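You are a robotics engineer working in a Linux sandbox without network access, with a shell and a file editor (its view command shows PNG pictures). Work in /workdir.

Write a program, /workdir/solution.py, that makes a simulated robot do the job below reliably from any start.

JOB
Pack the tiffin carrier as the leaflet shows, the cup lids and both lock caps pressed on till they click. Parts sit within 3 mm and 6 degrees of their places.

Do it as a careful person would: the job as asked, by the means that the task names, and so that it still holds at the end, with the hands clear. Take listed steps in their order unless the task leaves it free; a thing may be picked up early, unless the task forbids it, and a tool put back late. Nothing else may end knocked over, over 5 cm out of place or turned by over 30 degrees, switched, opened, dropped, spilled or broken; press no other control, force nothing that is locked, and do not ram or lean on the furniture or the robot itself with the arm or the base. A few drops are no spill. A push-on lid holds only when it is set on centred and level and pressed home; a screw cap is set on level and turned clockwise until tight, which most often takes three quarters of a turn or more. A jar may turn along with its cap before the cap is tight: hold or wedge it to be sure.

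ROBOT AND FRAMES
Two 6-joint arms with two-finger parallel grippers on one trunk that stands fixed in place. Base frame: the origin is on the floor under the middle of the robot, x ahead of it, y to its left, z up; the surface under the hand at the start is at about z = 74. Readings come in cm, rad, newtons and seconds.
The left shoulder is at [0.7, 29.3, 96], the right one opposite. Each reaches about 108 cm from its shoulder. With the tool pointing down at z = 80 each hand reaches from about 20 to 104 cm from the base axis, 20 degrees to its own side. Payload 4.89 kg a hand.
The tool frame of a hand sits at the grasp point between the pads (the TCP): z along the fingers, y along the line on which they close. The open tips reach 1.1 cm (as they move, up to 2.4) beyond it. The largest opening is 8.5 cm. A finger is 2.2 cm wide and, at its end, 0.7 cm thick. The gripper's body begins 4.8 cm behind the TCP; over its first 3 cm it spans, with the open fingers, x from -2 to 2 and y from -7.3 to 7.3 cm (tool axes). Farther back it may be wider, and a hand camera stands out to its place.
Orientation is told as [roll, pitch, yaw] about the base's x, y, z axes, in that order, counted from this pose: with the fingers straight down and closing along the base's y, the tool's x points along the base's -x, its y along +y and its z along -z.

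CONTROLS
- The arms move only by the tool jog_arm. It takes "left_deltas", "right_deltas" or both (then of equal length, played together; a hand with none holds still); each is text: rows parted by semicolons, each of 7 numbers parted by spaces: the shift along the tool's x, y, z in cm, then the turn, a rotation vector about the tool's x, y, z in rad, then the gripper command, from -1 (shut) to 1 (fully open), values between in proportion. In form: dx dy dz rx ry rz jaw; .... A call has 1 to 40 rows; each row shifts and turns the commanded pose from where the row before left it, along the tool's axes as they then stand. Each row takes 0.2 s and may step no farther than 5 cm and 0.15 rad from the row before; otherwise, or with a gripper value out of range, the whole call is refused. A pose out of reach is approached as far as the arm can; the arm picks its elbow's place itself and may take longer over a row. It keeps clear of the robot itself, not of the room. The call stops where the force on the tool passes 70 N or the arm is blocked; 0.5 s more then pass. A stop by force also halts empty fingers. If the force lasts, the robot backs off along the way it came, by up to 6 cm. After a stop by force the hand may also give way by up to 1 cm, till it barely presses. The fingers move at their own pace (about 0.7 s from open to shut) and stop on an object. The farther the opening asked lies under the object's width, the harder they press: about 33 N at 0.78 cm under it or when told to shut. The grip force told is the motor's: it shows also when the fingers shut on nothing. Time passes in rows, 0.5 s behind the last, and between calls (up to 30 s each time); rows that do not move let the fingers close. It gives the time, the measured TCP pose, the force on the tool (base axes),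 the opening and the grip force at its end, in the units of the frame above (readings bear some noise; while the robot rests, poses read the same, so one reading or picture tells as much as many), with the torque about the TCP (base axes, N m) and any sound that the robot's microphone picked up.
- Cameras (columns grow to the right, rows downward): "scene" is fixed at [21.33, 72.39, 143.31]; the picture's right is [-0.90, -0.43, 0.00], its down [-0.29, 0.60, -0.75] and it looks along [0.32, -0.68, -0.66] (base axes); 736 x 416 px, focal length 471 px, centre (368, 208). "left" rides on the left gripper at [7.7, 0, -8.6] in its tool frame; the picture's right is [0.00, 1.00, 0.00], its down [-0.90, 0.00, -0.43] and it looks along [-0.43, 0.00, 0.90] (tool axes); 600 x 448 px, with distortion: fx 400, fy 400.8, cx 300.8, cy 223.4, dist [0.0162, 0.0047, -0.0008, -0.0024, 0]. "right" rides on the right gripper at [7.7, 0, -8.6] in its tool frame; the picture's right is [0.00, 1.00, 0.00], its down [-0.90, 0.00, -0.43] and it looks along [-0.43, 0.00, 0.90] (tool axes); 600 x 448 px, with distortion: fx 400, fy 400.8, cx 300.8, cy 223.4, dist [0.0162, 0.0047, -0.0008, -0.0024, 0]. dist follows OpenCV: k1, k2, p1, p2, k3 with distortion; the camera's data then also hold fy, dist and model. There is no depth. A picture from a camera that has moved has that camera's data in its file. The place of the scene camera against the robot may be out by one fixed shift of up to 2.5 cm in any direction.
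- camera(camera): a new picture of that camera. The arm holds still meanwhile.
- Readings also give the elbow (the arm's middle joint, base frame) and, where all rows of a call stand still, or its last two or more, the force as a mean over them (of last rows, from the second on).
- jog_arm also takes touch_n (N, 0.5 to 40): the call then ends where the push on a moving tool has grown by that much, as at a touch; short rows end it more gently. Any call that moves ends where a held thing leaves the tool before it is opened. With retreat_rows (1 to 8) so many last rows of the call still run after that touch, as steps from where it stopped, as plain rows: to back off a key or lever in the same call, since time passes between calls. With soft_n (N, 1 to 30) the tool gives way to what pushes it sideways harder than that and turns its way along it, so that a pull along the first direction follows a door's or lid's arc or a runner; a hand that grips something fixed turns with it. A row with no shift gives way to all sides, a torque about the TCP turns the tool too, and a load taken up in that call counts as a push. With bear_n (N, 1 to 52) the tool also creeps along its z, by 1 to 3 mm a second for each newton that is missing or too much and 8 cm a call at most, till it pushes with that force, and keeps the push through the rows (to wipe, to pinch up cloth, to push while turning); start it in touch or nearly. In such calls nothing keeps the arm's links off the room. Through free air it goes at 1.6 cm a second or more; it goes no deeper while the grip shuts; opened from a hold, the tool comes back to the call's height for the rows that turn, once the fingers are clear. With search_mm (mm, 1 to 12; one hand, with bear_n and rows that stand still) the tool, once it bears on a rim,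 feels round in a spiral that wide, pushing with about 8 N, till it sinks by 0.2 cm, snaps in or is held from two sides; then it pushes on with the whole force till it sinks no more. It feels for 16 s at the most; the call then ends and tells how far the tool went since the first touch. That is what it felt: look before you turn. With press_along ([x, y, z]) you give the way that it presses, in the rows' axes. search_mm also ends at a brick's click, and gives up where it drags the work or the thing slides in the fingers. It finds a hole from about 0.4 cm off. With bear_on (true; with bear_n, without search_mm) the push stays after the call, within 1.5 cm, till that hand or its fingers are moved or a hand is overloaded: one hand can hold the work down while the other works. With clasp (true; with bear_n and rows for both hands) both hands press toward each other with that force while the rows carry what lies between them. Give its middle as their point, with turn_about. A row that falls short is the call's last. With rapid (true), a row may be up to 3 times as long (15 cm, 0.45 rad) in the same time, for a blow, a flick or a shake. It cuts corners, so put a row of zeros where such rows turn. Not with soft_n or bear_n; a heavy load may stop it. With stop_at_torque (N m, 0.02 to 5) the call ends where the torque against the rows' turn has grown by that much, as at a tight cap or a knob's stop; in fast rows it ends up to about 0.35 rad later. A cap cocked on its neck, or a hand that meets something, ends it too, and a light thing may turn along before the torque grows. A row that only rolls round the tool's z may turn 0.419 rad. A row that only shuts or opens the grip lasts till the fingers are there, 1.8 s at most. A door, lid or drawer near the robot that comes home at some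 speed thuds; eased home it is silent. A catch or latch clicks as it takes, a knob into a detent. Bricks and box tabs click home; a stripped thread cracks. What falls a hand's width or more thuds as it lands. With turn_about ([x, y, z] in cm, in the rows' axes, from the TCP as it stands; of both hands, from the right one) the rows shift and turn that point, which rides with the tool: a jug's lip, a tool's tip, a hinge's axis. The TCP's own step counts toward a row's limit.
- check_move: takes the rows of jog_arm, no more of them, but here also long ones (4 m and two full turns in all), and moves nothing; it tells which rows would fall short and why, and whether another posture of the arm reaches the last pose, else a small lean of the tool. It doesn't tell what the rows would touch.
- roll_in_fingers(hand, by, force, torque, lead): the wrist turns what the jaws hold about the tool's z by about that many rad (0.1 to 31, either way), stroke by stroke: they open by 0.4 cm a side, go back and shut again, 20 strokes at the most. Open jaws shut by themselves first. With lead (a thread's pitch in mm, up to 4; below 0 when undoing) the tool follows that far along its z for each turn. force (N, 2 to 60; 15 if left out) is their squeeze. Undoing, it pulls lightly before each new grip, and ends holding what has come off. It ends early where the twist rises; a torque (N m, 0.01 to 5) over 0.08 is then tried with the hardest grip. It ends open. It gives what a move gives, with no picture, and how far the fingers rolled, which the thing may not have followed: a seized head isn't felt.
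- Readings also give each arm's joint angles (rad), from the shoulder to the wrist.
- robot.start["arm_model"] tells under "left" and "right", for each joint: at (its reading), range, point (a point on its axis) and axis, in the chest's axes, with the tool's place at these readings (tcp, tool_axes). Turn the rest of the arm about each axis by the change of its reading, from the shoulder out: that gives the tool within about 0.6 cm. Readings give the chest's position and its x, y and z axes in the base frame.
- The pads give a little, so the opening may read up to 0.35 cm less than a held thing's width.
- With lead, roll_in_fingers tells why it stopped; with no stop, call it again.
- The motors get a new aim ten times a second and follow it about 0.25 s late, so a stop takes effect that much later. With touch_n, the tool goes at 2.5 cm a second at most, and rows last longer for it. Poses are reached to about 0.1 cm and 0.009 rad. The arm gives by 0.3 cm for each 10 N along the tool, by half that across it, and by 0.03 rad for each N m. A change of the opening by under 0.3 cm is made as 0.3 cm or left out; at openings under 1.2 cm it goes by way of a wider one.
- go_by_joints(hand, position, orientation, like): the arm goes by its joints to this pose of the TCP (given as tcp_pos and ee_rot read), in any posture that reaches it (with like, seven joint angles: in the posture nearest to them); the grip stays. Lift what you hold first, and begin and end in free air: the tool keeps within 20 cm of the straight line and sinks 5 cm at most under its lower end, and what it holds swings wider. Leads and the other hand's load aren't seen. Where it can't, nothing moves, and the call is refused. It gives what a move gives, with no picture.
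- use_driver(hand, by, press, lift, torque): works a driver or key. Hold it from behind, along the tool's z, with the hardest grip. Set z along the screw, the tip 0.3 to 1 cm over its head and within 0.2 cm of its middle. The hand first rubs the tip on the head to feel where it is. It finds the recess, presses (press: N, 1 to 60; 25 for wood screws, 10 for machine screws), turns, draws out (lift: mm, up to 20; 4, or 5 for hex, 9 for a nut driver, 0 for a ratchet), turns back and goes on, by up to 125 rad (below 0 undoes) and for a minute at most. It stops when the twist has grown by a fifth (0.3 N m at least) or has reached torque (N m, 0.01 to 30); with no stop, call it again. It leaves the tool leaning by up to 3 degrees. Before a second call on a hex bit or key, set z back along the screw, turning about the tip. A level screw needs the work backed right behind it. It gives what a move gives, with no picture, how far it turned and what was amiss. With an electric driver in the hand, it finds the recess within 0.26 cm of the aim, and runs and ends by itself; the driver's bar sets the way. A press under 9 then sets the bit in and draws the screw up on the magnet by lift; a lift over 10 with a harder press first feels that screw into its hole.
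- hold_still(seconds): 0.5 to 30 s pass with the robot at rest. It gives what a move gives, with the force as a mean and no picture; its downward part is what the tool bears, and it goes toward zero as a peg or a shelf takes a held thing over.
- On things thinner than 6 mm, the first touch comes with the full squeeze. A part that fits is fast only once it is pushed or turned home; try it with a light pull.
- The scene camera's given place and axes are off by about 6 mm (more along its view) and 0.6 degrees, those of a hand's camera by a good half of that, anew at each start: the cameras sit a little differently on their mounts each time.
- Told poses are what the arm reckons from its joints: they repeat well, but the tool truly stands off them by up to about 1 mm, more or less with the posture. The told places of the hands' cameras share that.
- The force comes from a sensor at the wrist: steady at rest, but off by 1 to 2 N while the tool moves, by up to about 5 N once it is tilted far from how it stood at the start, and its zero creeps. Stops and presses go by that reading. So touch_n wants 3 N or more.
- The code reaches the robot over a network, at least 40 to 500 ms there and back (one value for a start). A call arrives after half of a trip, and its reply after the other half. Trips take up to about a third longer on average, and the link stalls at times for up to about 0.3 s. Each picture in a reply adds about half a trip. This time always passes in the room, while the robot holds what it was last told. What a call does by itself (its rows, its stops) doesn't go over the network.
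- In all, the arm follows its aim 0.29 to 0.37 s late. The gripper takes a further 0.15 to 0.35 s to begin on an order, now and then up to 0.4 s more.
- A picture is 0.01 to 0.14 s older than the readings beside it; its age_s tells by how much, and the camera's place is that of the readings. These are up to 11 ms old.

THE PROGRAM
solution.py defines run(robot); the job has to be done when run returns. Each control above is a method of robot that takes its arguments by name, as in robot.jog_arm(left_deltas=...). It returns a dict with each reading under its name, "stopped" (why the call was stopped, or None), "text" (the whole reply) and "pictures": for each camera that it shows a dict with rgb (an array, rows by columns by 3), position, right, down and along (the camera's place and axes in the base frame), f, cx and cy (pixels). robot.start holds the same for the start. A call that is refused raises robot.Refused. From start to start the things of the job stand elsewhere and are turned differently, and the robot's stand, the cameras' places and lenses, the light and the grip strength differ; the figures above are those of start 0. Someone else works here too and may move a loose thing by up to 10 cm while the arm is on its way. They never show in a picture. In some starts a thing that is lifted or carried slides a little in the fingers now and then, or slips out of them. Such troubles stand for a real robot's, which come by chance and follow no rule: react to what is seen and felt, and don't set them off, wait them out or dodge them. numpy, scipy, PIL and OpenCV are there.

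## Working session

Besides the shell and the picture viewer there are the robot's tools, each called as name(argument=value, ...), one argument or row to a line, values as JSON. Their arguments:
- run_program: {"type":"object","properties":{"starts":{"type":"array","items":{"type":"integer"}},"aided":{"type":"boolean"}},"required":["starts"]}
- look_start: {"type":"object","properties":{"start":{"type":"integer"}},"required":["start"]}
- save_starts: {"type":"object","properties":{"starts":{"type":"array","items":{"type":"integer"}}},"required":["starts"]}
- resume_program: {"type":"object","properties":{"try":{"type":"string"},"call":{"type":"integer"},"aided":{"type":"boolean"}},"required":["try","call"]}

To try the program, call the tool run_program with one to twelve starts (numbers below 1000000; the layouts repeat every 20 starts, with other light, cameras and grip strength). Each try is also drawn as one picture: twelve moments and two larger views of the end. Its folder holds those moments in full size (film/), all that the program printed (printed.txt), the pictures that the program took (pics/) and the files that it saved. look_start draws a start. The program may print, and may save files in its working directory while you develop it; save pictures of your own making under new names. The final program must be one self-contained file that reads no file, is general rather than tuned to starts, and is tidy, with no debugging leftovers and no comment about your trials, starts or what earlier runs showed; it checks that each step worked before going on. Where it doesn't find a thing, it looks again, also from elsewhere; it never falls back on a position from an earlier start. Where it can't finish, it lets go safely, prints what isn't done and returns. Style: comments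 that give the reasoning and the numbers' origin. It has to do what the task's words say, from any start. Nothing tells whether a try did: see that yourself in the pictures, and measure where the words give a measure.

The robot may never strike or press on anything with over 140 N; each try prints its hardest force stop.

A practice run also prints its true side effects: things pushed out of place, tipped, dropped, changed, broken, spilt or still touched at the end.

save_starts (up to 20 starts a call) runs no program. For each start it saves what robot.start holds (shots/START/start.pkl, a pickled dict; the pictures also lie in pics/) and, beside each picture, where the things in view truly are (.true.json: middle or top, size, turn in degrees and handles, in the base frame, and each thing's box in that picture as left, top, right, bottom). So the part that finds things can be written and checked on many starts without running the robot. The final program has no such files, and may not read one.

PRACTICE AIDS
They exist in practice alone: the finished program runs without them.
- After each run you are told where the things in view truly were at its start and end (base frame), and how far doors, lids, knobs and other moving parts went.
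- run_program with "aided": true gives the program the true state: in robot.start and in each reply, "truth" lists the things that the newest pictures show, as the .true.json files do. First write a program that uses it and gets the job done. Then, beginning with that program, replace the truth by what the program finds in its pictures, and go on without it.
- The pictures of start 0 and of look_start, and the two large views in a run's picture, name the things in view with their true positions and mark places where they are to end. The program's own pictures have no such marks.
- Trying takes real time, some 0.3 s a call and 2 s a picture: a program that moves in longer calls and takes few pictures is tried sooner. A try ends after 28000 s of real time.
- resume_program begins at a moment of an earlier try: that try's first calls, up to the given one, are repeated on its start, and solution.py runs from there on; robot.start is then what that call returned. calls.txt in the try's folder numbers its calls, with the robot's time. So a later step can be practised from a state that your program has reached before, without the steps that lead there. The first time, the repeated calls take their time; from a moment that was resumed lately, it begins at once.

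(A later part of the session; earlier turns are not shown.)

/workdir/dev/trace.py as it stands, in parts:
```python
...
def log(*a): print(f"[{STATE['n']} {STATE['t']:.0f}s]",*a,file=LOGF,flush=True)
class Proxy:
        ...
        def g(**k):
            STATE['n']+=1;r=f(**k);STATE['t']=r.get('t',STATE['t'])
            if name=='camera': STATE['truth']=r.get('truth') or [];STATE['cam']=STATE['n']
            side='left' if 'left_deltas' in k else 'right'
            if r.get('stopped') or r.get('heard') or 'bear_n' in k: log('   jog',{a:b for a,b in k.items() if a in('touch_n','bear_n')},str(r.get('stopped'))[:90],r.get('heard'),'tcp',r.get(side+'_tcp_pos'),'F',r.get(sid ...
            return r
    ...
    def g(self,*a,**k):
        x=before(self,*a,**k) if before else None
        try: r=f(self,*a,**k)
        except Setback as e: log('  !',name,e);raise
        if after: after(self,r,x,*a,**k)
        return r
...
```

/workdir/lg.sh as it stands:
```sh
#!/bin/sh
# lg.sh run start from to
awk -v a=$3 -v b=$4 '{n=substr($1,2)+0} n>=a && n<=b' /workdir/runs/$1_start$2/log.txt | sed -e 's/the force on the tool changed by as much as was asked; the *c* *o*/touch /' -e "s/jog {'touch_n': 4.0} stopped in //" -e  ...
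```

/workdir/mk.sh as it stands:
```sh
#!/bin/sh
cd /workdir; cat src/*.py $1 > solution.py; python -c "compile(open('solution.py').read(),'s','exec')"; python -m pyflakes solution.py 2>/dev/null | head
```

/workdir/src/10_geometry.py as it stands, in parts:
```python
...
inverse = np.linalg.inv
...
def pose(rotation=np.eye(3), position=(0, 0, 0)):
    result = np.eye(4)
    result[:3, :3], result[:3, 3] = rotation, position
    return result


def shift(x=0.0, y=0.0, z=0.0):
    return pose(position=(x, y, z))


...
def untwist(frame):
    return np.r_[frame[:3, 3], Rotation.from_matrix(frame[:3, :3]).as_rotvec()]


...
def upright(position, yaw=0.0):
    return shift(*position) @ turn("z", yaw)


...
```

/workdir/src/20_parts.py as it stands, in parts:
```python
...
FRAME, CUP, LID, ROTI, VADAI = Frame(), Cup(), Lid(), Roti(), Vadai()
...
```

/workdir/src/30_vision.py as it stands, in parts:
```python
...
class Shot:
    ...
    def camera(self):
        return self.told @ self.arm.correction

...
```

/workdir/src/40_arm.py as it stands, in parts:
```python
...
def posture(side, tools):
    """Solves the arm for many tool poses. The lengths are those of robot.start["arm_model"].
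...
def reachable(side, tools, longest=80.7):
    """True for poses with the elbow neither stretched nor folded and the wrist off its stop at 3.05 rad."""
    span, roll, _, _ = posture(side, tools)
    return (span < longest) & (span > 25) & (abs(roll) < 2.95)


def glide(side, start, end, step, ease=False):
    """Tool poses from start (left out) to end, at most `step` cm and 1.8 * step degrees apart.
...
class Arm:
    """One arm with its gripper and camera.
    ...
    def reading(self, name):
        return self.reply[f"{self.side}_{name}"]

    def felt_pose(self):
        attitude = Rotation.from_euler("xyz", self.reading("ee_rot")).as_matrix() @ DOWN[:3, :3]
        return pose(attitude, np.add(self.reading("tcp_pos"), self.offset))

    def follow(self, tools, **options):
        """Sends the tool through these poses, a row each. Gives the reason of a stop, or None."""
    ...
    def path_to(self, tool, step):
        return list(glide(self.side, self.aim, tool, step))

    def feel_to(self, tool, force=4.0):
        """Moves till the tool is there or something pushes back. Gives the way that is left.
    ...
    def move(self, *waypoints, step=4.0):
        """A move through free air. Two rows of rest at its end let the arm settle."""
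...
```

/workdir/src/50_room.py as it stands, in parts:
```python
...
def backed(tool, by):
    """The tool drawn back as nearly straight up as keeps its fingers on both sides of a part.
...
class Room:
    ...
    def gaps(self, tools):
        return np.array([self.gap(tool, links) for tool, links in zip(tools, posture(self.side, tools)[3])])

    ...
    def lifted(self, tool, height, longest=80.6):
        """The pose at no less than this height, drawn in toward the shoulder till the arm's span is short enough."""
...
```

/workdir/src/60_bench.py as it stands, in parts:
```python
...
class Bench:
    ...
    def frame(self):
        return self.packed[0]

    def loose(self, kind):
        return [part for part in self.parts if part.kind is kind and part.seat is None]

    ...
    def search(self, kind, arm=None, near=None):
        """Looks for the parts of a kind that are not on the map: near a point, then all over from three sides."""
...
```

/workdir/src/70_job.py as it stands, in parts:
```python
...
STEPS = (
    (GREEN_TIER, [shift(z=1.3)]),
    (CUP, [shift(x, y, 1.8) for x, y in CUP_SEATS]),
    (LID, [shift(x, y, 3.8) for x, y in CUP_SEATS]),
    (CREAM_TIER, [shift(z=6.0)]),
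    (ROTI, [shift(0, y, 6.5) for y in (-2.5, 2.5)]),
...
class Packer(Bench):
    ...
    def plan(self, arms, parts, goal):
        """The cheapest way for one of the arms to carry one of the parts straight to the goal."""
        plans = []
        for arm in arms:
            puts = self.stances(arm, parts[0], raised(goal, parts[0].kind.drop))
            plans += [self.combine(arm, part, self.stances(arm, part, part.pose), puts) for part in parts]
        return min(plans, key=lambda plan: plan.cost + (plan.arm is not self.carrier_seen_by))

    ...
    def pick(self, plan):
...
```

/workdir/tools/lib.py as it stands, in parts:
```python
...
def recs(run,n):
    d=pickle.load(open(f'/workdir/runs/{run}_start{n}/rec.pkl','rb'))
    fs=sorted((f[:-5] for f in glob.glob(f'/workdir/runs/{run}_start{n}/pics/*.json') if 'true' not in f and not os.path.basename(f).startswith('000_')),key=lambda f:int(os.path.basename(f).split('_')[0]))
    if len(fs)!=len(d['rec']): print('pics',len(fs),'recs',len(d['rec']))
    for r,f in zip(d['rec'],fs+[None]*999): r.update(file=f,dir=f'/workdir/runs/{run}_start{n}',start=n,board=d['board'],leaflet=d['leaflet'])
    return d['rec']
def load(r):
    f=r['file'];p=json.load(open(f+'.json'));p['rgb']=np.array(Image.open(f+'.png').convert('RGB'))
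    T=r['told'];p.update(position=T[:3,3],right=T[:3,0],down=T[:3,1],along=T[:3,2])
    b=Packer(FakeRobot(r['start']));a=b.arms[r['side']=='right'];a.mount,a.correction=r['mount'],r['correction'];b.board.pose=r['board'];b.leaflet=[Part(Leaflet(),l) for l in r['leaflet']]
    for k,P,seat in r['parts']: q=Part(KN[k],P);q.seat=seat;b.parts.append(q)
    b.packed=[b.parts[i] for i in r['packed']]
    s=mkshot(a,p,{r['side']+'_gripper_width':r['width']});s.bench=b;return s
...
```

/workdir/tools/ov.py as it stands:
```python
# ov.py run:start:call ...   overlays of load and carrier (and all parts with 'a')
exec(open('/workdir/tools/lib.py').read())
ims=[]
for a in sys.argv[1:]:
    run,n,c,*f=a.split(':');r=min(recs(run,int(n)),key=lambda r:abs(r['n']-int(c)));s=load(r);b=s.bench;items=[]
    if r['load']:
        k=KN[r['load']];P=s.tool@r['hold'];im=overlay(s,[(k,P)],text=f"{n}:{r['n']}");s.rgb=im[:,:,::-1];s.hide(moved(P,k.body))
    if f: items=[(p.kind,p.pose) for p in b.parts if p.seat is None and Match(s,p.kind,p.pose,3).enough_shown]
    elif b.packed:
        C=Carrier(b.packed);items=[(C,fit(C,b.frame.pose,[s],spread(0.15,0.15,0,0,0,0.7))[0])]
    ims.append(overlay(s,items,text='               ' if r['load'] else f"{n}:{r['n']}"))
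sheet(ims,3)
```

```bash
cd /workdir && cat > tools/t20.py <<'EOF'
exec(open('/workdir/tools/lib.py').read())
R={r['n']:r for r in recs('020',3)}
s=load(R[131]);B=s.bench;arm=s.arm;part=B.loose(CUP)[0];part.pose=upright((71.7,-2.56,75.12))
p=B.plan([arm],[part],B.frame.pose@STEPS[1][1][1]);arm.opening=p.pick.opening
room=B.room(arm);start,goal=arm.aim,backed(p.pick.tool,5)
print(start,goal)
print('ends',room.gaps(np.array([start,goal])),posture(arm.side,np.array([start,goal]))[:3])
for h in (None,86.9,90.4,93.9,97.4,101,104.4,108,111.4):
    rt=[goal] if h is None else [room.lifted(start,h),room.lifted(goal,h),goal]
    T=np.vstack([glide(arm.side,p,q,1.5) for p,q in zip([start]+rt,rt)]);g=room.gaps(T);sp,ro,_,_=posture(arm.side,T)
    print(h,len(T),'mingap %.2f'%g.min(),'span %.1f roll %.2f'%(sp.max(),abs(ro).max()),reachable(arm.side,T).all(),np.round(g[-16:],1))
EOF
python tools/t20.py; python tools/ov.py 020:3:129:a 020:11:578:a 020:11:582:a
```

```text
[[-0.98 -0.01  0.21 70.6 ]
 [-0.01  1.   -0.   -2.62]
 [-0.21 -0.   -0.98 85.56]
 [ 0.    0.    0.    1.  ]] [[-0.97 -0.26  0.   71.7 ]
 [-0.26  0.97  0.   -2.56]
 [-0.    0.   -1.   83.69]
 [ 0.    0.    0.    1.  ]]
ends [2.4  0.89] (array([61.37, 66.52]), array([0.38, 0.1 ]), array([0.4 , 0.36]))
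None 7 mingap 0.79 span 66.5 roll 0.34 True [1.9 1.4 1.  0.8 0.8 0.9 0.9]
86.9 11 mingap 0.79 span 67.2 roll 0.38 True [2.3 1.9 1.3 0.9 0.8 0.8 0.9 0.9 0.9 0.9 0.9]
90.4 16 mingap 0.88 span 68.0 roll 0.38 True [2.3 2.4 2.3 2.4 1.9 1.3 1.2 1.  0.9 0.9 0.9 0.9 0.9 0.9 0.9 0.9]
93.9 20 mingap 0.89 span 69.1 roll 0.38 True [3.  3.  2.9 2.8 2.7 2.5 2.5 2.4 2.3 2.2 1.1 0.9 0.9 0.9 0.9 0.9]
97.4 25 mingap 0.89 span 70.3 roll 0.38 True [3.  3.  3.  3.  3.  3.  3.  3.  2.2 1.7 0.9 0.9 0.9 0.9 0.9 0.9]
101 30 mingap 0.89 span 71.7 roll 0.38 True [3.  3.  3.  3.  3.  3.  3.  3.  2.2 2.2 1.1 0.9 0.9 0.9 0.9 0.9]
104.4 34 mingap 0.89 span 73.1 roll 0.38 True [3.  3.  3.  3.  3.  3.  3.  3.  2.5 2.2 1.1 0.9 0.9 0.9 0.9 0.9]
108 39 mingap 0.89 span 74.8 roll 0.38 True [3.  3.  3.  3.  3.  3.  3.  3.  2.2 2.1 1.1 0.9 0.9 0.9 0.9 0.9]
111.4 44 mingap 0.89 span 76.5 roll 0.38 True [3.  3.  3.  3.  3.  3.  3.  3.  2.3 2.2 1.1 0.9 0.9 0.9 0.9 0.9]
```

View /workdir/out/m1.png

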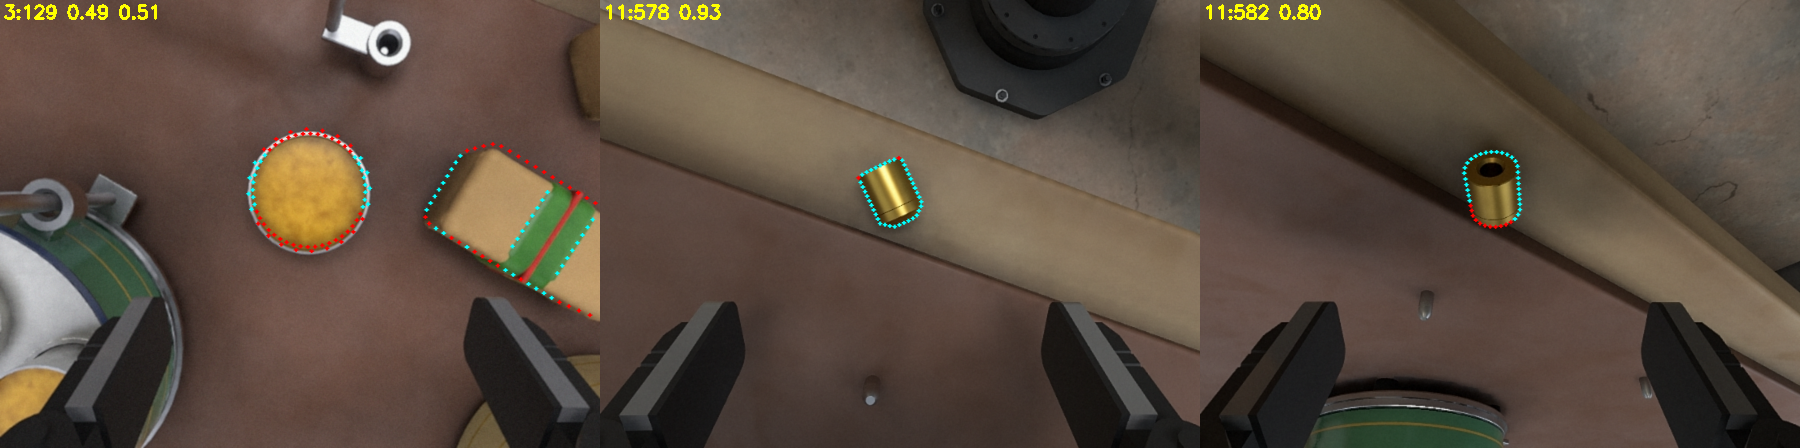

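```bash
cd /workdir && for n in 2 6 10 12; do echo == $n; ./lg.sh 020 $n 0 2000 150 | grep -B9 -A1 -E "! attempt" | grep -v -E "carrier sc 0.[89]|! carry|! pick|slipped" | tail -n +$([ $n = 2 ] && echo 22 || echo 1); done | cut -c1-150
```

```text
== 2
--
[631 1559s] measure lock cap [66.32 2.21 75.96] sc 0.91 tilt 0 
[631 1559s] carry right cost 4.9 g1.9 pick 1.5/3.49 put 1.5/3.49 lean 22,68 to [75.27 -7.06 94.07]
[638 1577s] picked w 1.65 gf 17.8
[640 1585s] hold [-0.05 0. -0.02][0. 0. 0.] sc 0.77 was now 
[640 1585s] carrier sc 0.33 n 144 d [0. 0. 0.] 0.0 err[-0.13 -0.04 0.22] tilt 0/0 dyaw 0.7
[640 1585s] unload
[640 1585s] put_down
[642 1593s] hold [-0.02 -0. 0.04][0. 0. -0.] sc 0.92 was now 
[647 1606s] ! attempt the carrier is not seen under the hand
[647 1606s] ATTEMPT lock cap [-7.15 0. 18.65]
== 6
[589 1472s] left 0.75
[592 1476s] hold [-0.01 0. 0.01][-0. -0. 0.] sc 0.77 was now 
[594 1482s] row 16 (left: touch tcp [79.86, 15.54, 96.16] F [0.9, 0.2, 0.3] w 1.68
[594 1482s] left 0.84
[597 1486s] hold [-0. 0.01 0.01][-0. 0. 0.] sc 0.78 was now 
[597 1486s] carrier sc 0.79 n 100 d [0. 0.01 -0.] -0.1 err[-0.02 0.19 0.08] tilt 0/0 dyaw 0.2
[607 1509s] measure lock cap [79.55 13.53 93.71] sc 0.90 tilt 88 
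[607 1509s] sits False [-0.15 -0.09 0.04]
[607 1509s] ! attempt the lock cap does not sit right
[607 1509s] ATTEMPT lock cap [8.85 0. 18.65]
== 10
[321 924s] hold [-0. 0.01 0.][0. -0. -0.] sc 0.92 was err[0.02 -0.08 0.03] tilt 0/0 now err[0.02 -0.08 0.03] tilt 0/0
[330 947s] measure vadai [66.31 -12.54 87.27] sc 0.85 tilt 0 err[0.11 -0.04 -0.03] tilt 0/0
[330 947s] sits True [0.03 -0.03 -0.05]
[330 947s] ATTEMPT vadai [-2.61 2.61 11.2]
[334 962s] measure vadai None
[338 970s] measure vadai None
[338 970s] search vadai
[342 979s] ! attempt the vadai was not where it was expected
[342 979s] ATTEMPT vadai [-2.61 2.61 11.2]
--
[423 1175s] measure vadai [66.42 -7.26 87.29] sc 0.81 tilt 0 err[0.12 -0.06 -0.01] tilt 0/0
[423 1175s] sits True [0.08 -0.19 -0.09]
[423 1175s] ATTEMPT vadai [2.61 2.61 11.2]
[427 1194s] measure vadai [75.46 -14.48 76.12] sc 0.93 tilt 0 err[0.06 -0.08 0.02] tilt 0/0
[427 1194s] carry right cost 4.3 g1.0 pick 0.4/5.55 put 2.9/5.55 lean 12,12 to [61.01 -7.4 86.63]
[428 1198s] ! attempt the right hand finds no free way
[428 1198s] ATTEMPT vadai [2.61 2.61 11.2]
== 12
[407 1093s] holds True asked 4.03 4.05 0.5
[408 1096s] picked w 4.05 gf 1.1
[410 1104s] hold [0.05 0.01 0.21][-0. -0. 0.] sc 0.87 was err[-0.07 0. 0.18] tilt 0/0 now err[-0.07 0.01 -0.03] tilt 0/0
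[412 1106s] hold [-0. -0. 0.][-0. -0. 0.] sc 0.79 was err[-0.04 0.01 0.02] tilt 0/0 now err[-0.04 0.01 0.02] tilt 0/0
[421 1128s] measure vadai [75.51 -6.02 87.26] sc 0.88 tilt 17 err[-0.09 -0.02 -0.04] tilt 17/0
[421 1128s] sits False [0.05 0.06 -0.13]
[421 1128s] ! attempt the vadai does not sit right
[421 1128s] ATTEMPT vadai [2.61 -2.61 11.2]
--
[449 1199s] holds False asked 4.21 4.25 0.0
[454 1206s] holds True asked 4.15 4.15 0.9
[455 1209s] picked w 4.12 gf 0.1
[461 1224s] holds False asked 4.15 4.12 0.2
[461 1224s] ! check_hold the vadai is not in the fingers
[468 1244s] measure vadai None
[472 1251s] measure vadai None
[472 1251s] search vadai
[501 1314s] ! attempt the vadai was not where it was expected
[501 1314s] ATTEMPT vadai [2.61 2.61 11.2]
--
[535 1385s] holds True asked 4.09 4.08 0.3
[536 1388s] picked w 4.08 gf 0.4
[539 1399s] hold [-0.01 0.02 0.02][-0. -0. -0.] sc 0.62 was err[-0.05 0.05 -0.14] tilt 0/3 now err[-0.03 0.04 -0.17] tilt 0/3
[541 1401s] hold [-0.01 0.01 -0.02][-0. 0. 0.] sc 0.57 was err[0.04 0. -0.23] tilt 0/3 now err[0.05 -0.01 -0.21] tilt 0/3
[551 1433s] measure vadai [73.21 -1.15 87.05] sc 0.81 tilt 0 err[-0.09 0.05 -0.25] tilt 0/0
[551 1433s] sits False [-0.16 0.23 -0.15]
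[551 1433s] ! attempt the vadai does not sit right
[551 1433s] ATTEMPT vadai [2.61 2.61 11.2]
--
[759 2007s] carrier sc 0.62 n 137 d [0. -0.02 0.] 0.2 err[0.06 -0.02 -0.13] tilt 0/0 dyaw 0.3
[761 2013s] row 14 (left: touch tcp [80.4, 0.12, 95.73] F [1.2, 0.4, -0.9] w 1.68
[761 2013s] left 0.98
[762 2016s] unload
[762 2016s] put_down
[765 2031s] hold [-0.13 -0. 0.14][-0.2 0. 0.2] sc 0.86 was now 
[767 2038s] row 21 (left: touch tcp [54.37, -0.98, 77.66] F [1.1, 0.5, -1.3] w 1.68
[767 2038s] left 0.12
[770 2045s] ! attempt the lock cap does not go into its place
[770 2045s] ATTEMPT lock cap [8.85 0. 18.65]
```

```bash
cd /workdir && ./lg.sh 020 12 690 850 150 | cut -c1-150; python tools/ov.py 020:12:709 020:12:712 020:12:759 020:2:640 020:6:587 020:6:592
```

```text
[692 1832s] measure lock cap [54.54 -2.01 75.76] sc 0.92 tilt 0 
[694 1839s] measure lock cap [54.55 -2.01 75.76] sc 0.92 tilt 0 
[694 1839s] plan_relay
[694 1839s] carry left cost 6.9 g4.0 pick 1.8/3.90 put 1.1/3.90 lean 0,0 to [54.31 -1.77 75.]
[701 1866s] picked w 2.08 gf 18.5
[701 1866s] put_down
[703 1870s] hold [-0. -0. -0.08][0. -0. 0.] sc 0.92 was now 
[705 1877s] row 20 (left: touch tcp [54.27, -1.79, 77.57] F [1.2, 0.3, 1.2] w 2.08
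[705 1877s] left 0.25
[708 1882s] ATTEMPT lock cap [8.85 0. 18.65]
[712 1892s] measure lock cap [54.27 -1.82 75.8] sc 0.92 tilt 0 
[714 1896s] measure lock cap [54.27 -1.82 75.8] sc 0.92 tilt 0 
[714 1896s] carry left cost 5.2 g0.0 pick 3.6/3.49 put 1.6/3.49 lean 45,45 to [79.08 -2.32 93.72]
[721 1916s] picked w 1.68 gf 18.1
[724 1930s] hold [-0.1 0.05 -0.09][-0.1 0. -0.1] sc 0.87 was now 
[724 1930s] carrier sc 0.59 n 138 d [0.08 0.05 0.] -0.3 err[0.03 -0.07 -0.13] tilt 0/0 dyaw 0.2
[726 1937s] row 16 (left: touch tcp [80.13, 0.25, 95.38] F [0.7, 1.1, -2.5] w 1.68
[726 1937s] left 0.65
[729 1942s] hold [-0. 0. -0.][0. 0. 0.] sc 0.88 was now 
[729 1942s] carrier sc 0.62 n 138 d [0.02 0.02 0.] -0.1 err[0.05 -0.05 -0.13] tilt 0/0 dyaw 0.2
[731 1948s] row 16 (left: touch tcp [80.18, 0.23, 95.45] F [0.3, 0.6, -1.3] w 1.68
[731 1948s] left 0.72
[734 1953s] hold [-0. 0.01 0.][-0. 0. -0.] sc 0.87 was now 
[734 1953s] carrier sc 0.60 n 137 d [0. 0. 0.] 0.1 err[0.05 -0.04 -0.13] tilt 0/0 dyaw 0.2
[736 1959s] row 15 (left: touch tcp [80.35, 0.34, 95.58] F [0.2, 0.7, -1.0] w 1.68
[736 1959s] left 0.85
[739 1963s] hold [-0. -0. -0.][0. 0. 0.] sc 0.88 was now 
[739 1963s] carrier sc 0.63 n 137 d [0.01 0.03 0.] -0.1 err[0.06 -0.01 -0.13] tilt 0/0 dyaw 0.2
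[741 1969s] row 13 (left: touch tcp [79.89, 0.04, 95.78] F [0.9, 0.5, -0.4] w 1.68
[741 1969s] left 1.04
[744 1974s] hold [-0. -0. -0.][0. -0. 0.] sc 0.88 was now 
[744 1974s] carrier sc 0.65 n 137 d [-0.01 -0.01 -0.] 0.0 err[0.05 -0.02 -0.13] tilt 0/0 dyaw 0.2
[746 1980s] row 17 (left: touch tcp [80.2, 0.4, 95.39] F [-0.2, -0.6, -1.6] w 1.68
[746 1980s] left 0.64
[749 1986s] hold [0. -0. 0.][0. -0. 0.] sc 0.87 was now 
[749 1986s] carrier sc 0.65 n 138 d [0.02 0.01 -0.] 0.0 err[0.07 -0.01 -0.13] tilt 0/0 dyaw 0.2
[751 1991s] row 14 (left: touch tcp [80.17, -0.04, 95.78] F [0.9, 0.4, -0.9] w 1.68
[751 1991s] left 1.02
[754 1996s] hold [-0. -0. 0.][0. -0. 0.] sc 0.88 was now 
[754 1996s] carrier sc 0.60 n 137 d [-0.01 0.01 0.] -0.1 err[0.06 0. -0.13] tilt 0/0 dyaw 0.1
[756 2002s] row 16 (left: touch tcp [79.91, 0.43, 95.66] F [2.5, -0.2, -1.3] w 1.68
[756 2002s] left 0.90
[759 2007s] hold [-0. 0. 0.][0. -0. 0.] sc 0.88 was now 
[759 2007s] carrier sc 0.62 n 137 d [0. -0.02 0.] 0.2 err[0.06 -0.02 -0.13] tilt 0/0 dyaw 0.3
[761 2013s] row 14 (left: touch tcp [80.4, 0.12, 95.73] F [1.2, 0.4, -0.9] w 1.68
[761 2013s] left 0.98
[762 2016s] unload
[762 2016s] put_down
[765 2031s] hold [-0.13 -0. 0.14][-0.2 0. 0.2] sc 0.86 was now 
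[767 2038s] row 21 (left: touch tcp [54.37, -0.98, 77.66] F [1.1, 0.5, -1.3] w 1.68
[767 2038s] left 0.12
[770 2045s] ! carry the lock cap does not go into its place
[770 2045s] ! attempt the lock cap does not go into its place
[770 2045s] ATTEMPT lock cap [8.85 0. 18.65]
[775 2065s] measure lock cap [54.34 -1.88 75.98] sc 0.92 tilt 0 
[777 2068s] measure lock cap [54.34 -1.88 75.98] sc 0.92 tilt 0 
[777 2068s] ATTEMPT lock cap [8.85 0. 18.65]
[777 2068s] find_carrier
[782 2088s] carrier sc 0.73 n 288 d [-0.03 -0.12 0.08] 0.2 err[0.03 -0.14 -0.05] tilt 0/0 dyaw 0.5
[786 2098s] measure lock cap [54.35 -1.83 75.85] sc 0.93 tilt 0 
[788 2101s] measure lock cap [54.35 -1.83 75.85] sc 0.93 tilt 0 
[788 2101s] carry left cost 5.9 g1.0 pick 3.3/3.49 put 1.6/3.49 lean 57,33 to [79.16 -2.34 93.8]
[795 2122s] picked w 1.68 gf 18.3
[798 2138s] hold [0.02 -0.06 0.03][0.1 -0. 0.2] sc 0.88 was now 
[798 2138s] carrier sc 0.61 n 132 d [0.06 0.12 0.] -0.0 err[0.09 -0.02 -0.05] tilt 0/0 dyaw 0.5
[800 2144s] row 16 (left: touch tcp [80.13, 0.05, 95.75] F [-0.2, 0.9, -0.2] w 1.68
[800 2144s] left 0.65
[803 2149s] hold [-0. -0.01 0.][0. -0. 0.] sc 0.89 was now 
[803 2149s] carrier sc 0.61 n 132 d [0.02 0.02 0.] 0.1 err[0.11 -0.01 -0.05] tilt 0/0 dyaw 0.5
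[805 2155s] row 17 (left: touch tcp [80.1, 0.06, 95.72] F [-0.3, 0.8, -0.2] w 1.68
[805 2155s] left 0.60
[806 2158s] jog {'touch_n': 6.0} stopped in row 6 (left: touch tcp [80.1, 0.02, 95.77] F [0.4, 0.6, -1.2] w 1.68
[806 2158s] left 0.80
[809 2163s] hold [-0. 0. -0.][-0. 0. -0.] sc 0.89 was now 
[809 2163s] carrier sc 0.62 n 133 d [0.01 -0.01 0.] 0.1 err[0.11 -0.01 -0.05] tilt 0/0 dyaw 0.6
[811 2169s] row 15 (left: touch tcp [80.47, 0.14, 96.07] F [0.9, 0.6, 0.7] w 1.68
[811 2169s] left 0.93
[814 2173s] hold [-0. -0. 0.][-0. 0. -0.] sc 0.88 was now 
[814 2173s] carrier sc 0.63 n 129 d [0.01 0.02 0.] 0.1 err[0.13 0.01 -0.05] tilt 0/0 dyaw 0.7
[816 2180s] row 17 (left: touch tcp [79.93, -0.08, 95.81] F [0.0, 1.1, -0.5] w 1.68
[816 2180s] left 0.67
[819 2185s] hold [-0. 0. 0.][-0. 0. -0.] sc 0.88 was now 
[819 2185s] carrier sc 0.62 n 133 d [-0.01 -0.02 0.] -0.1 err[0.12 -0.01 -0.05] tilt 0/0 dyaw 0.5
[821 2191s] row 17 (left: touch tcp [80.1, 0.17, 95.77] F [-0.5, -1.2, -0.1] w 1.68
[821 2191s] left 0.65
[824 2196s] hold [-0. -0. -0.][0. -0. 0.] sc 0.87 was now 
[824 2196s] carrier sc 0.61 n 131 d [-0. -0.01 0.] 0.1 err[0.11 -0.02 -0.05] tilt 0/0 dyaw 0.7
[826 2202s] row 15 (left: touch tcp [80.19, -0.26, 96.08] F [0.0, 0.6, 0.7] w 1.68
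[826 2202s] left 0.96
[829 2207s] hold [-0. 0. 0.][-0. 0. -0.] sc 0.88 was now 
[829 2207s] carrier sc 0.61 n 131 d [0.01 0.01 0.] -0.2 err[0.12 -0.01 -0.05] tilt 0/0 dyaw 0.5
[839 2231s] measure lock cap [79.39 -1.42 93.61] sc 0.85 tilt 90 
[839 2231s] sits True [-0.15 0.07 0.06]
[839 2231s] press
[843 2245s] row 12 (left: touch tcp [79.4, -1.44, 97.08] F [0.4, 0.7, 2.0] w 0.0
[843 2245s] left 0.58
[844 2247s] jog {'bear_n': 14} None tcp [79.36, -1.48, 97.05] F [2.5, 2.1, 15.0] w 0.0
[845 2250s] jog {'bear_n': 24} None tcp [79.32, -1.47, 97.05] F [1.8, 2.4, 23.7] w 0.0
[846 2252s] jog {'bear_n': 34} None snap tcp [79.36, -1.48, 96.95] F [2.4, 5.8, 34.7] w 0.0
[850 2264s] real 3260
```

View /workdir/out/m1.png

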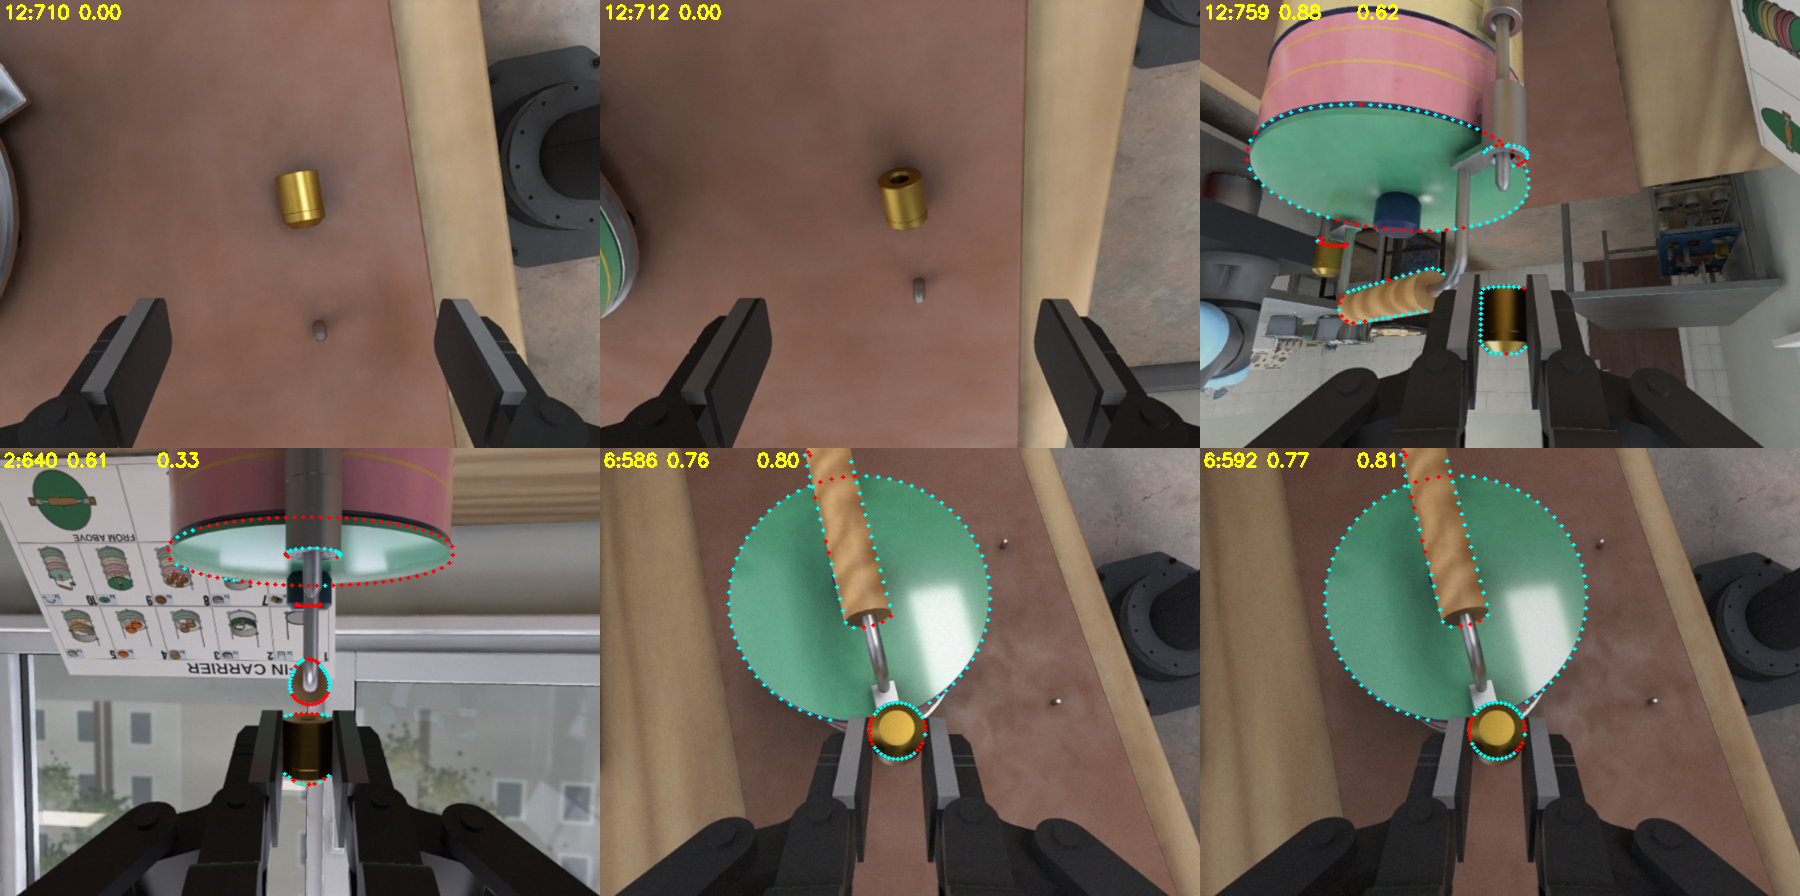

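```bash
cd /workdir && cat > tools/t21.py <<'EOF'
import sys,glob,re,collections
for f in sorted(glob.glob(f'/workdir/runs/{sys.argv[1]}_start*/log.txt'),key=lambda f:int(re.findall(r'start(\d+)',f)[0])):
    o=[];k=None;state=None
    for l in open(f):
        m=re.search(r'ATTEMPT (\w+ ?[a-z]*)',l)
        if m: k=m.group(1).split()[-1] if 'tier' not in l else m.group(1).split()[0];state=None
        if 'picked' in l: state='held';o.append(' '+k[:4]+':')
        if 'put_down' in l or ' press' in l: state=None
        if 'press' in l and 'bear' not in l: o.append('P')
        m=re.search(r"bear_n': (\d+)",l)
        if m and 'snap' in l: o.append(m.group(1))
        m=re.search(r' left ([\d.]+)$',l)
        if m and state: o.append(m.group(1)[:3].lstrip('0')+' ')
    print(re.findall(r'start(\d+)',f)[0],re.sub(r' (vada|roti):(?= |$)','',''.join(o)).replace('  ',' '))
EOF
python tools/t21.py 020; python tools/t21.py 019
```

```text
1  gree:.2 cup:.4 cup:.4 lid:.3 P24 lid:.2 P24 crea: parc: parc: pink:.2 cove:.2 hand:.4 cap:P24 cap:.5 P34
2  gree: cup:.3 cup:.3 lid:.2 P24 lid:P24 crea:.8 parc: parc: pink: cove: cove:.1 hand:.5 .4 cap: cap: cap:P24 cap: cap:.5 .7 P14
3  gree: cup:.3 cup: cup:
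4  gree: cup:.4 cup: cup:.3 lid:.2 P24 lid:.3 P24 crea: parc: parc: pink: cove: hand: cap:.5 .6 P24 cap:.4 .6 P24
6  gree:.1 cup:.3 cup:.2 lid:.2 P24 lid:.8 P24 crea:.2 parc: parc: pink:.1 cove: hand:.4 cap:P14 cap:.7 .6 .8 .5 .7 .8 P24
7  gree:.0 cup: cup:.3 
8  gree: cup:.2 cup:.2 lid:.3 P14 lid:.2 P24 crea: parc: parc: pink: cove:.2 hand:.3 cap:P14 cap:.6 .7 .8 .8 P14
10  gree:.0 cup:.3 cup:.3 lid:.3 P14 lid:.3 P14 crea:.1 parc: parc: pink: cove:.1 hand:.3 cap:.5 .6 P24 cap:.5 .6 P24
11  gree:.1 cup:.3 cup:.3 lid:.3 P24 lid:.3 P24 crea:.1 parc: parc:.0 pink: cove:.1 hand:.3 cap:P34
12  gree:.2 cup:.3 cup:.3 lid:.3 P14 lid:.3 P24 crea:.2 parc: parc: pink: cove:.1 hand:.3 cap: cap:.7 .8 1.0 1.0 .3 P24 cap: cap:.6 .7 .8 1.0 .6 1.0 .9 .9 cap:.6 .6 .8 .9 .6 .6 .9 P34
16  gree:.2 cup:.3 cup:.3 lid:.4 P14 lid:.3 P24 crea:.2 parc: parc:.2 pink: cove:.2 hand:.4 cap:P24 cap:.5 .7 .5 .6 P34
17  gree:.7 .1 cup:.4 cup:.3 lid:.3 P24 lid:.2 P24 crea:.1 parc: parc: pink:.3 cove:.2 hand:.2 cap:P14 cap:.0 P34
0  gree:.1 cup:.4 cup:.4 lid:.3 P24 lid:.4 P24 crea:.2 parc: parc: pink: cove:.1 hand:.2 cap:.4 .3 P34 cap:.4 .6 P34
3  gree: cup:.3 cup: cup:.4 lid:.3 P14 lid:.3 P24 crea:.3 parc: parc: pink: cove:.1 hand:.3 cap:.4 .6 PPPPPPPPPPPPPPPPPPPP
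4  gree: cup:.3 cup:.3 lid:.2 P14 lid:.4 P24 crea:.6 .6 1.1 1.0 1.2 .1 parc: parc: pink:.2 cove:.2 hand: cap:.5 .6 PPPPPPPPP24 cap:P24
5  gree:.1 cup:.3 cup:.3 lid:.3 P24 lid:.2 P24 crea: parc: parc: pink: cove:.2 hand:.3 cap:P14 cap:P24
8  gree: cup:.2 cup:.3 lid:.3 P14 lid:1.1 
9  gree:.1 cup:.3 cup:.4 lid:.2 P24 lid:.3 P24 crea:.1 parc: parc:.0 pink:.1 cove: hand:.3 cap:P14 cap:P24
11  gree:.2 cup:.3 cup:.4 lid: lid:.3 P24
16  gree:.1 cup:.3 cup:.4 lid:.3 P24 lid:.3 P24 crea:.2 parc: parc: pink: cove: hand:.5 .4 cap:.7 .9 .6 .6 P24 cap:
```

```bash
cd /workdir && grep -n -E "^ *(72[3-7]|74[01])\b" runs/020_start12/calls.txt | cut -c1-260; head -3 runs/020_start12/calls.txt | cut -c1-200
```

```text
723:723 1930.4 s jog_arm
724:724 1930.8 s camera
725:725 1932.6 s jog_arm
726:726 1936.7 s jog_arm
727:727 1939.9 s jog_arm
740:740 1965.6 s jog_arm
741:741 1969.2 s jog_arm
1 2.9 s jog_arm
2 5.8 s jog_arm
3 6.1 s camera
```

```bash
cd /workdir && cat > dev/capx.py <<'EOF'

np.set_printoptions(suppress=True,precision=2,linewidth=200)
def run(robot):
    arm=Arm.__new__(Arm);arm.robot,arm.side,arm.reply=robot,'left',robot.start;arm.offset=np.zeros(3);arm.aim=arm.felt_pose();arm.opening=1.22;arm.load=None;arm.clicked=False
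    home=arm.aim.copy();home[:2,3]=(80.13,0.33);print('home',home[:3,3])
    def st(t): print('  ',t,arm.reading('tcp_pos'),np.round(np.degrees(untwist(inverse(home)@arm.felt_pose())[3:]),1),arm.reading('contact_force'),arm.reply['t'],arm.reply['stopped'] and arm.reply['stopped'][:150],arm.reply.get('heard'))
    down=list(np.array([0,0,-1.0])@home[:3,:3])
    for mode in ('search','soft','circle'):
      for off in ((0.1,-0.1),(-0.25,0.1),(0,-0.4)):
        print(mode,off);top=shift(*off)@home;arm.move(top,step=1.0)
        goal=top.copy();goal[2,3]=93.9
        try:
            if mode=='soft':
                near=top.copy();near[2,3]=96.0;arm.move(near,step=1.0)
                arm.follow(arm.path_to(goal,0.12)+[goal],soft_n=1.5,touch_n=6);st('soft')
            else:
                arm.feel_to(goal);st('touch')
                if mode=='search':
                    arm.follow([arm.aim]*2,bear_n=8,press_along=down,search_mm=4);st('search');print(arm.reply['text'][:300].split('\n')[0])
                else:
                    t=arm.aim;arm.follow([shift(*(0.3*a/(4*math.pi)*np.array([math.cos(a),math.sin(a)])))@t for a in np.linspace(0,4*math.pi,24)],bear_n=4,press_along=down);st('circle')
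        except Setback as e: print('  refused',e)
        up=arm.felt_pose();up[2,3]=home[2,3];up[:3,:3]=home[:3,:3]
        arm.follow(arm.path_to(up,0.5));arm.aim=arm.felt_pose();arm.move(up,step=1.0);robot.camera(camera='left')
EOF
./mk.sh dev/capx.py
```

```text
(no output)
```

resume_program(
  try="020_start12",
  call=727,
  aided=true,
)

```text
start 12: the program ran to its end; ended at 2095 s after 54 calls; force stops 0; side effects: tf clip0 is still touched; picture: runs/021_start12/film.png
truly, at the start (base frame, cm): tiffin frame middle [72.1, -4.6, 84.4], turned -157.0 degrees; green tiffin tier middle [73.5, 31.0, 77.6], turned 0.0 degrees; cream tiffin tier middle [73.5, 14.0, 77.6], turned 0.0 degrees; pink tiffin tier middle [73.5, -23.0, 77.6], turned 0.0 degrees; dhal cup middle [54.0, 46.9, 75.5], turned 31.0 degrees; dhal cup middle [59.5, 31.5, 76.5], turned -80.0 degrees; roti parcel middle [52.6, 17.2, 76.6], turned -156.0 degrees; roti parcel middle [60.7, 14.0, 76.6], turned -90.0 degrees; vadai fritter middle [48.5, -23.8, 75.7], turned -64.0 degrees; vadai fritter middle [63.1, -40.8, 76.1], turned 157.0 degrees; vadai fritter middle [56.9, -19.1, 76.1], turned 179.0 degrees; vadai fritter middle [47.3, -7.1, 75.1], turned -100.0 degrees; tiffin cover middle [74.5, -40.3, 76.6], turned -90.0 degrees; tiffin handle middle [54.5, -4.5, 78.8], turned -90.0 degrees; orange cup lid middle [66.2, 47.7, 74.8], turned -96.0 degrees; orange cup lid middle [49.9, 29.6, 75.8], turned -49.0 degrees
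truly, at the end (base frame, cm): tiffin frame middle [73.4, -3.5, 84.4], turned -175.0 degrees; green tiffin tier middle [73.3, -3.5, 78.9], turned 4.0 degrees; cream tiffin tier middle [73.3, -3.6, 83.6], turned 4.0 degrees; pink tiffin tier middle [73.3, -3.5, 88.3], turned 4.0 degrees; tiffin cover middle [73.3, -3.6, 92.0], turned -71.0 degrees; tiffin handle middle [73.4, -3.5, 94.2], turned -176.0 degrees; brass lock cap middle [79.6, -1.5, 98.8], turned 90.0 degrees; brass lock cap middle [65.4, -4.2, 93.6], turned 155.0 degrees; brown work board middle [66.5, -4.5, 75.1], turned -90.0 degrees; tiffin leaflet middle [102.4, -17.5, 87.3], turned -76.0 degrees
as asked; the commanded pose now lies on the row's line, as far along as t None
   search [80.55, 0.01, 94.42] [-3.5 -0.9 -2.3] [3.2, 0.6, 7.0] 1963.2 None None
t: 1963.2
search (-0.25, 0.1)
   touch [79.82, 0.38, 95.54] [-0.2  0.5 -0. ] [0.4, 0.7, -1.7] 1973.9 stopped in row 11 (left hand): the force on the tool changed by as much as was asked; the commanded pose now lies on the row's line, as far along as t None
   search [79.32, 0.44, 94.52] [-0.9 -0.5  0. ] [1.1, 0.4, -1.5] 1980.0 stopped in row 2 (left hand): it sank and bears again, or is held from two sides; the commanded pose is now the measured one None
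t: 1980.0
search (0, -0.4)
   touch [80.1, -0.05, 95.6] [ 0.4  0.3 -0. ] [0.4, 1.9, -1.3] 1989.8 stopped in row 11 (left hand): the force on the tool changed by as much as was asked; the commanded pose now lies on the row's line, as far along as t None
   search [80.36, 0.45, 94.71] [-2.  -0.7 -1. ] [1.0, -0.2, -1.3] 1996.8 stopped in row 2 (left hand): it sank and bears again, or is held from two sides; the commanded pose is now the measured one None
t: 1996.8
soft (0.1, -0.1)
   soft [80.26, 0.36, 94.92] [-0.4 -0.1 -0.1] [0.7, 1.9, -1.0] 2009.9 stopped in row 14 (left hand): the force on the tool changed by as much as was asked; the commanded pose now lies on the row's line, as far along as t None
soft (-0.25, 0.1)
   soft [79.84, 0.47, 94.11] [ 0.4  1.1 -0.2] [2.5, 2.5, 1.4] 2024.2 None None
soft (0, -0.4)
   soft [80.17, -0.04, 95.3] [-0.2 -0.1  0. ] [2.2, 1.1, -1.5] 2036.9 stopped in row 10 (left hand): the force on the tool changed by as much as was asked; the commanded pose now lies on the row's line, as far along as t None
circle (0.1, -0.1)
   touch [80.26, 0.32, 94.96] [-0.1 -0.1  0. ] [1.1, 1.1, -1.3] 2047.3 stopped in row 15 (left hand): the force on the tool changed by as much as was asked; the commanded pose now lies on the row's line, as far along as t None
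   circle [80.43, 0.36, 94.58] [ 0.3 -0.3  0.2] [-3.1, 3.9, 3.3] 2053.1 None None
circle (-0.25, 0.1)
   touch [79.91, 0.41, 93.97] [0.2 0.3 0.1] [1.4, 0.1, -1.6] 2065.2 None None
   circle [80.06, 0.5, 93.55] [ 0.2 -0.1  0.3] [-3.0, 3.1, 2.8] 2071.0 None None
circle (0, -0.4)
   touch [80.05, 0.07, 94.21] [-0.1  0.2 -0.1] [0.9, 0.9, -1.0] 2083.5 stopped in row 22 (left hand): the force on the tool changed by as much as was asked; the commanded pose now lies on the row's line, as far along as t None
   circle [80.28, 0.11, 93.67] [-0.2  0.1 -0.1] [-3.0, 2.0, 2.9] 2089.3 None None
```

```bash
cd /workdir && head -5 runs/021_start12/printed.txt | cut -c1-200; ls runs/021_start12/pics | grep png | head -20; python - <<'EOF'
import glob,cv2,numpy as np,os
fs=sorted(glob.glob('/workdir/runs/021_start12/pics/*left.png'),key=lambda f:int(os.path.basename(f).split('_')[0]))
ims=[cv2.resize(cv2.imread(f)[100:400,200:400],None,fx=2,fy=2,interpolation=cv2.INTER_CUBIC) for f in fs][-10:]
while len(ims)%5: ims.append(ims[0]*0)
cv2.imwrite('/workdir/out/m1.png',np.vstack([np.hstack(ims[i:i+5]) for i in range(0,len(ims),5)]))
EOF
```

```text
home [80.13  0.33 99.51]
search (0.1, -0.1)
   touch [80.19, 0.23, 95.5] [-0. -0. -0.] [0.4, 0.6, -1.7] 1944.5 stopped in row 11 (left hand): the force on the tool changed by as much as was asked; the commanded pose now lies on the row's line, 
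   search [80.55, 0.01, 94.42] [-3.5 -0.9 -2.3] [3.2, 0.6, 7.0] 1963.2 None None
t: 1963.2
796_left.png
802_left.png
809_left.png
815_left.png
821_left.png
827_left.png
833_left.png
839_left.png
845_left.png
```

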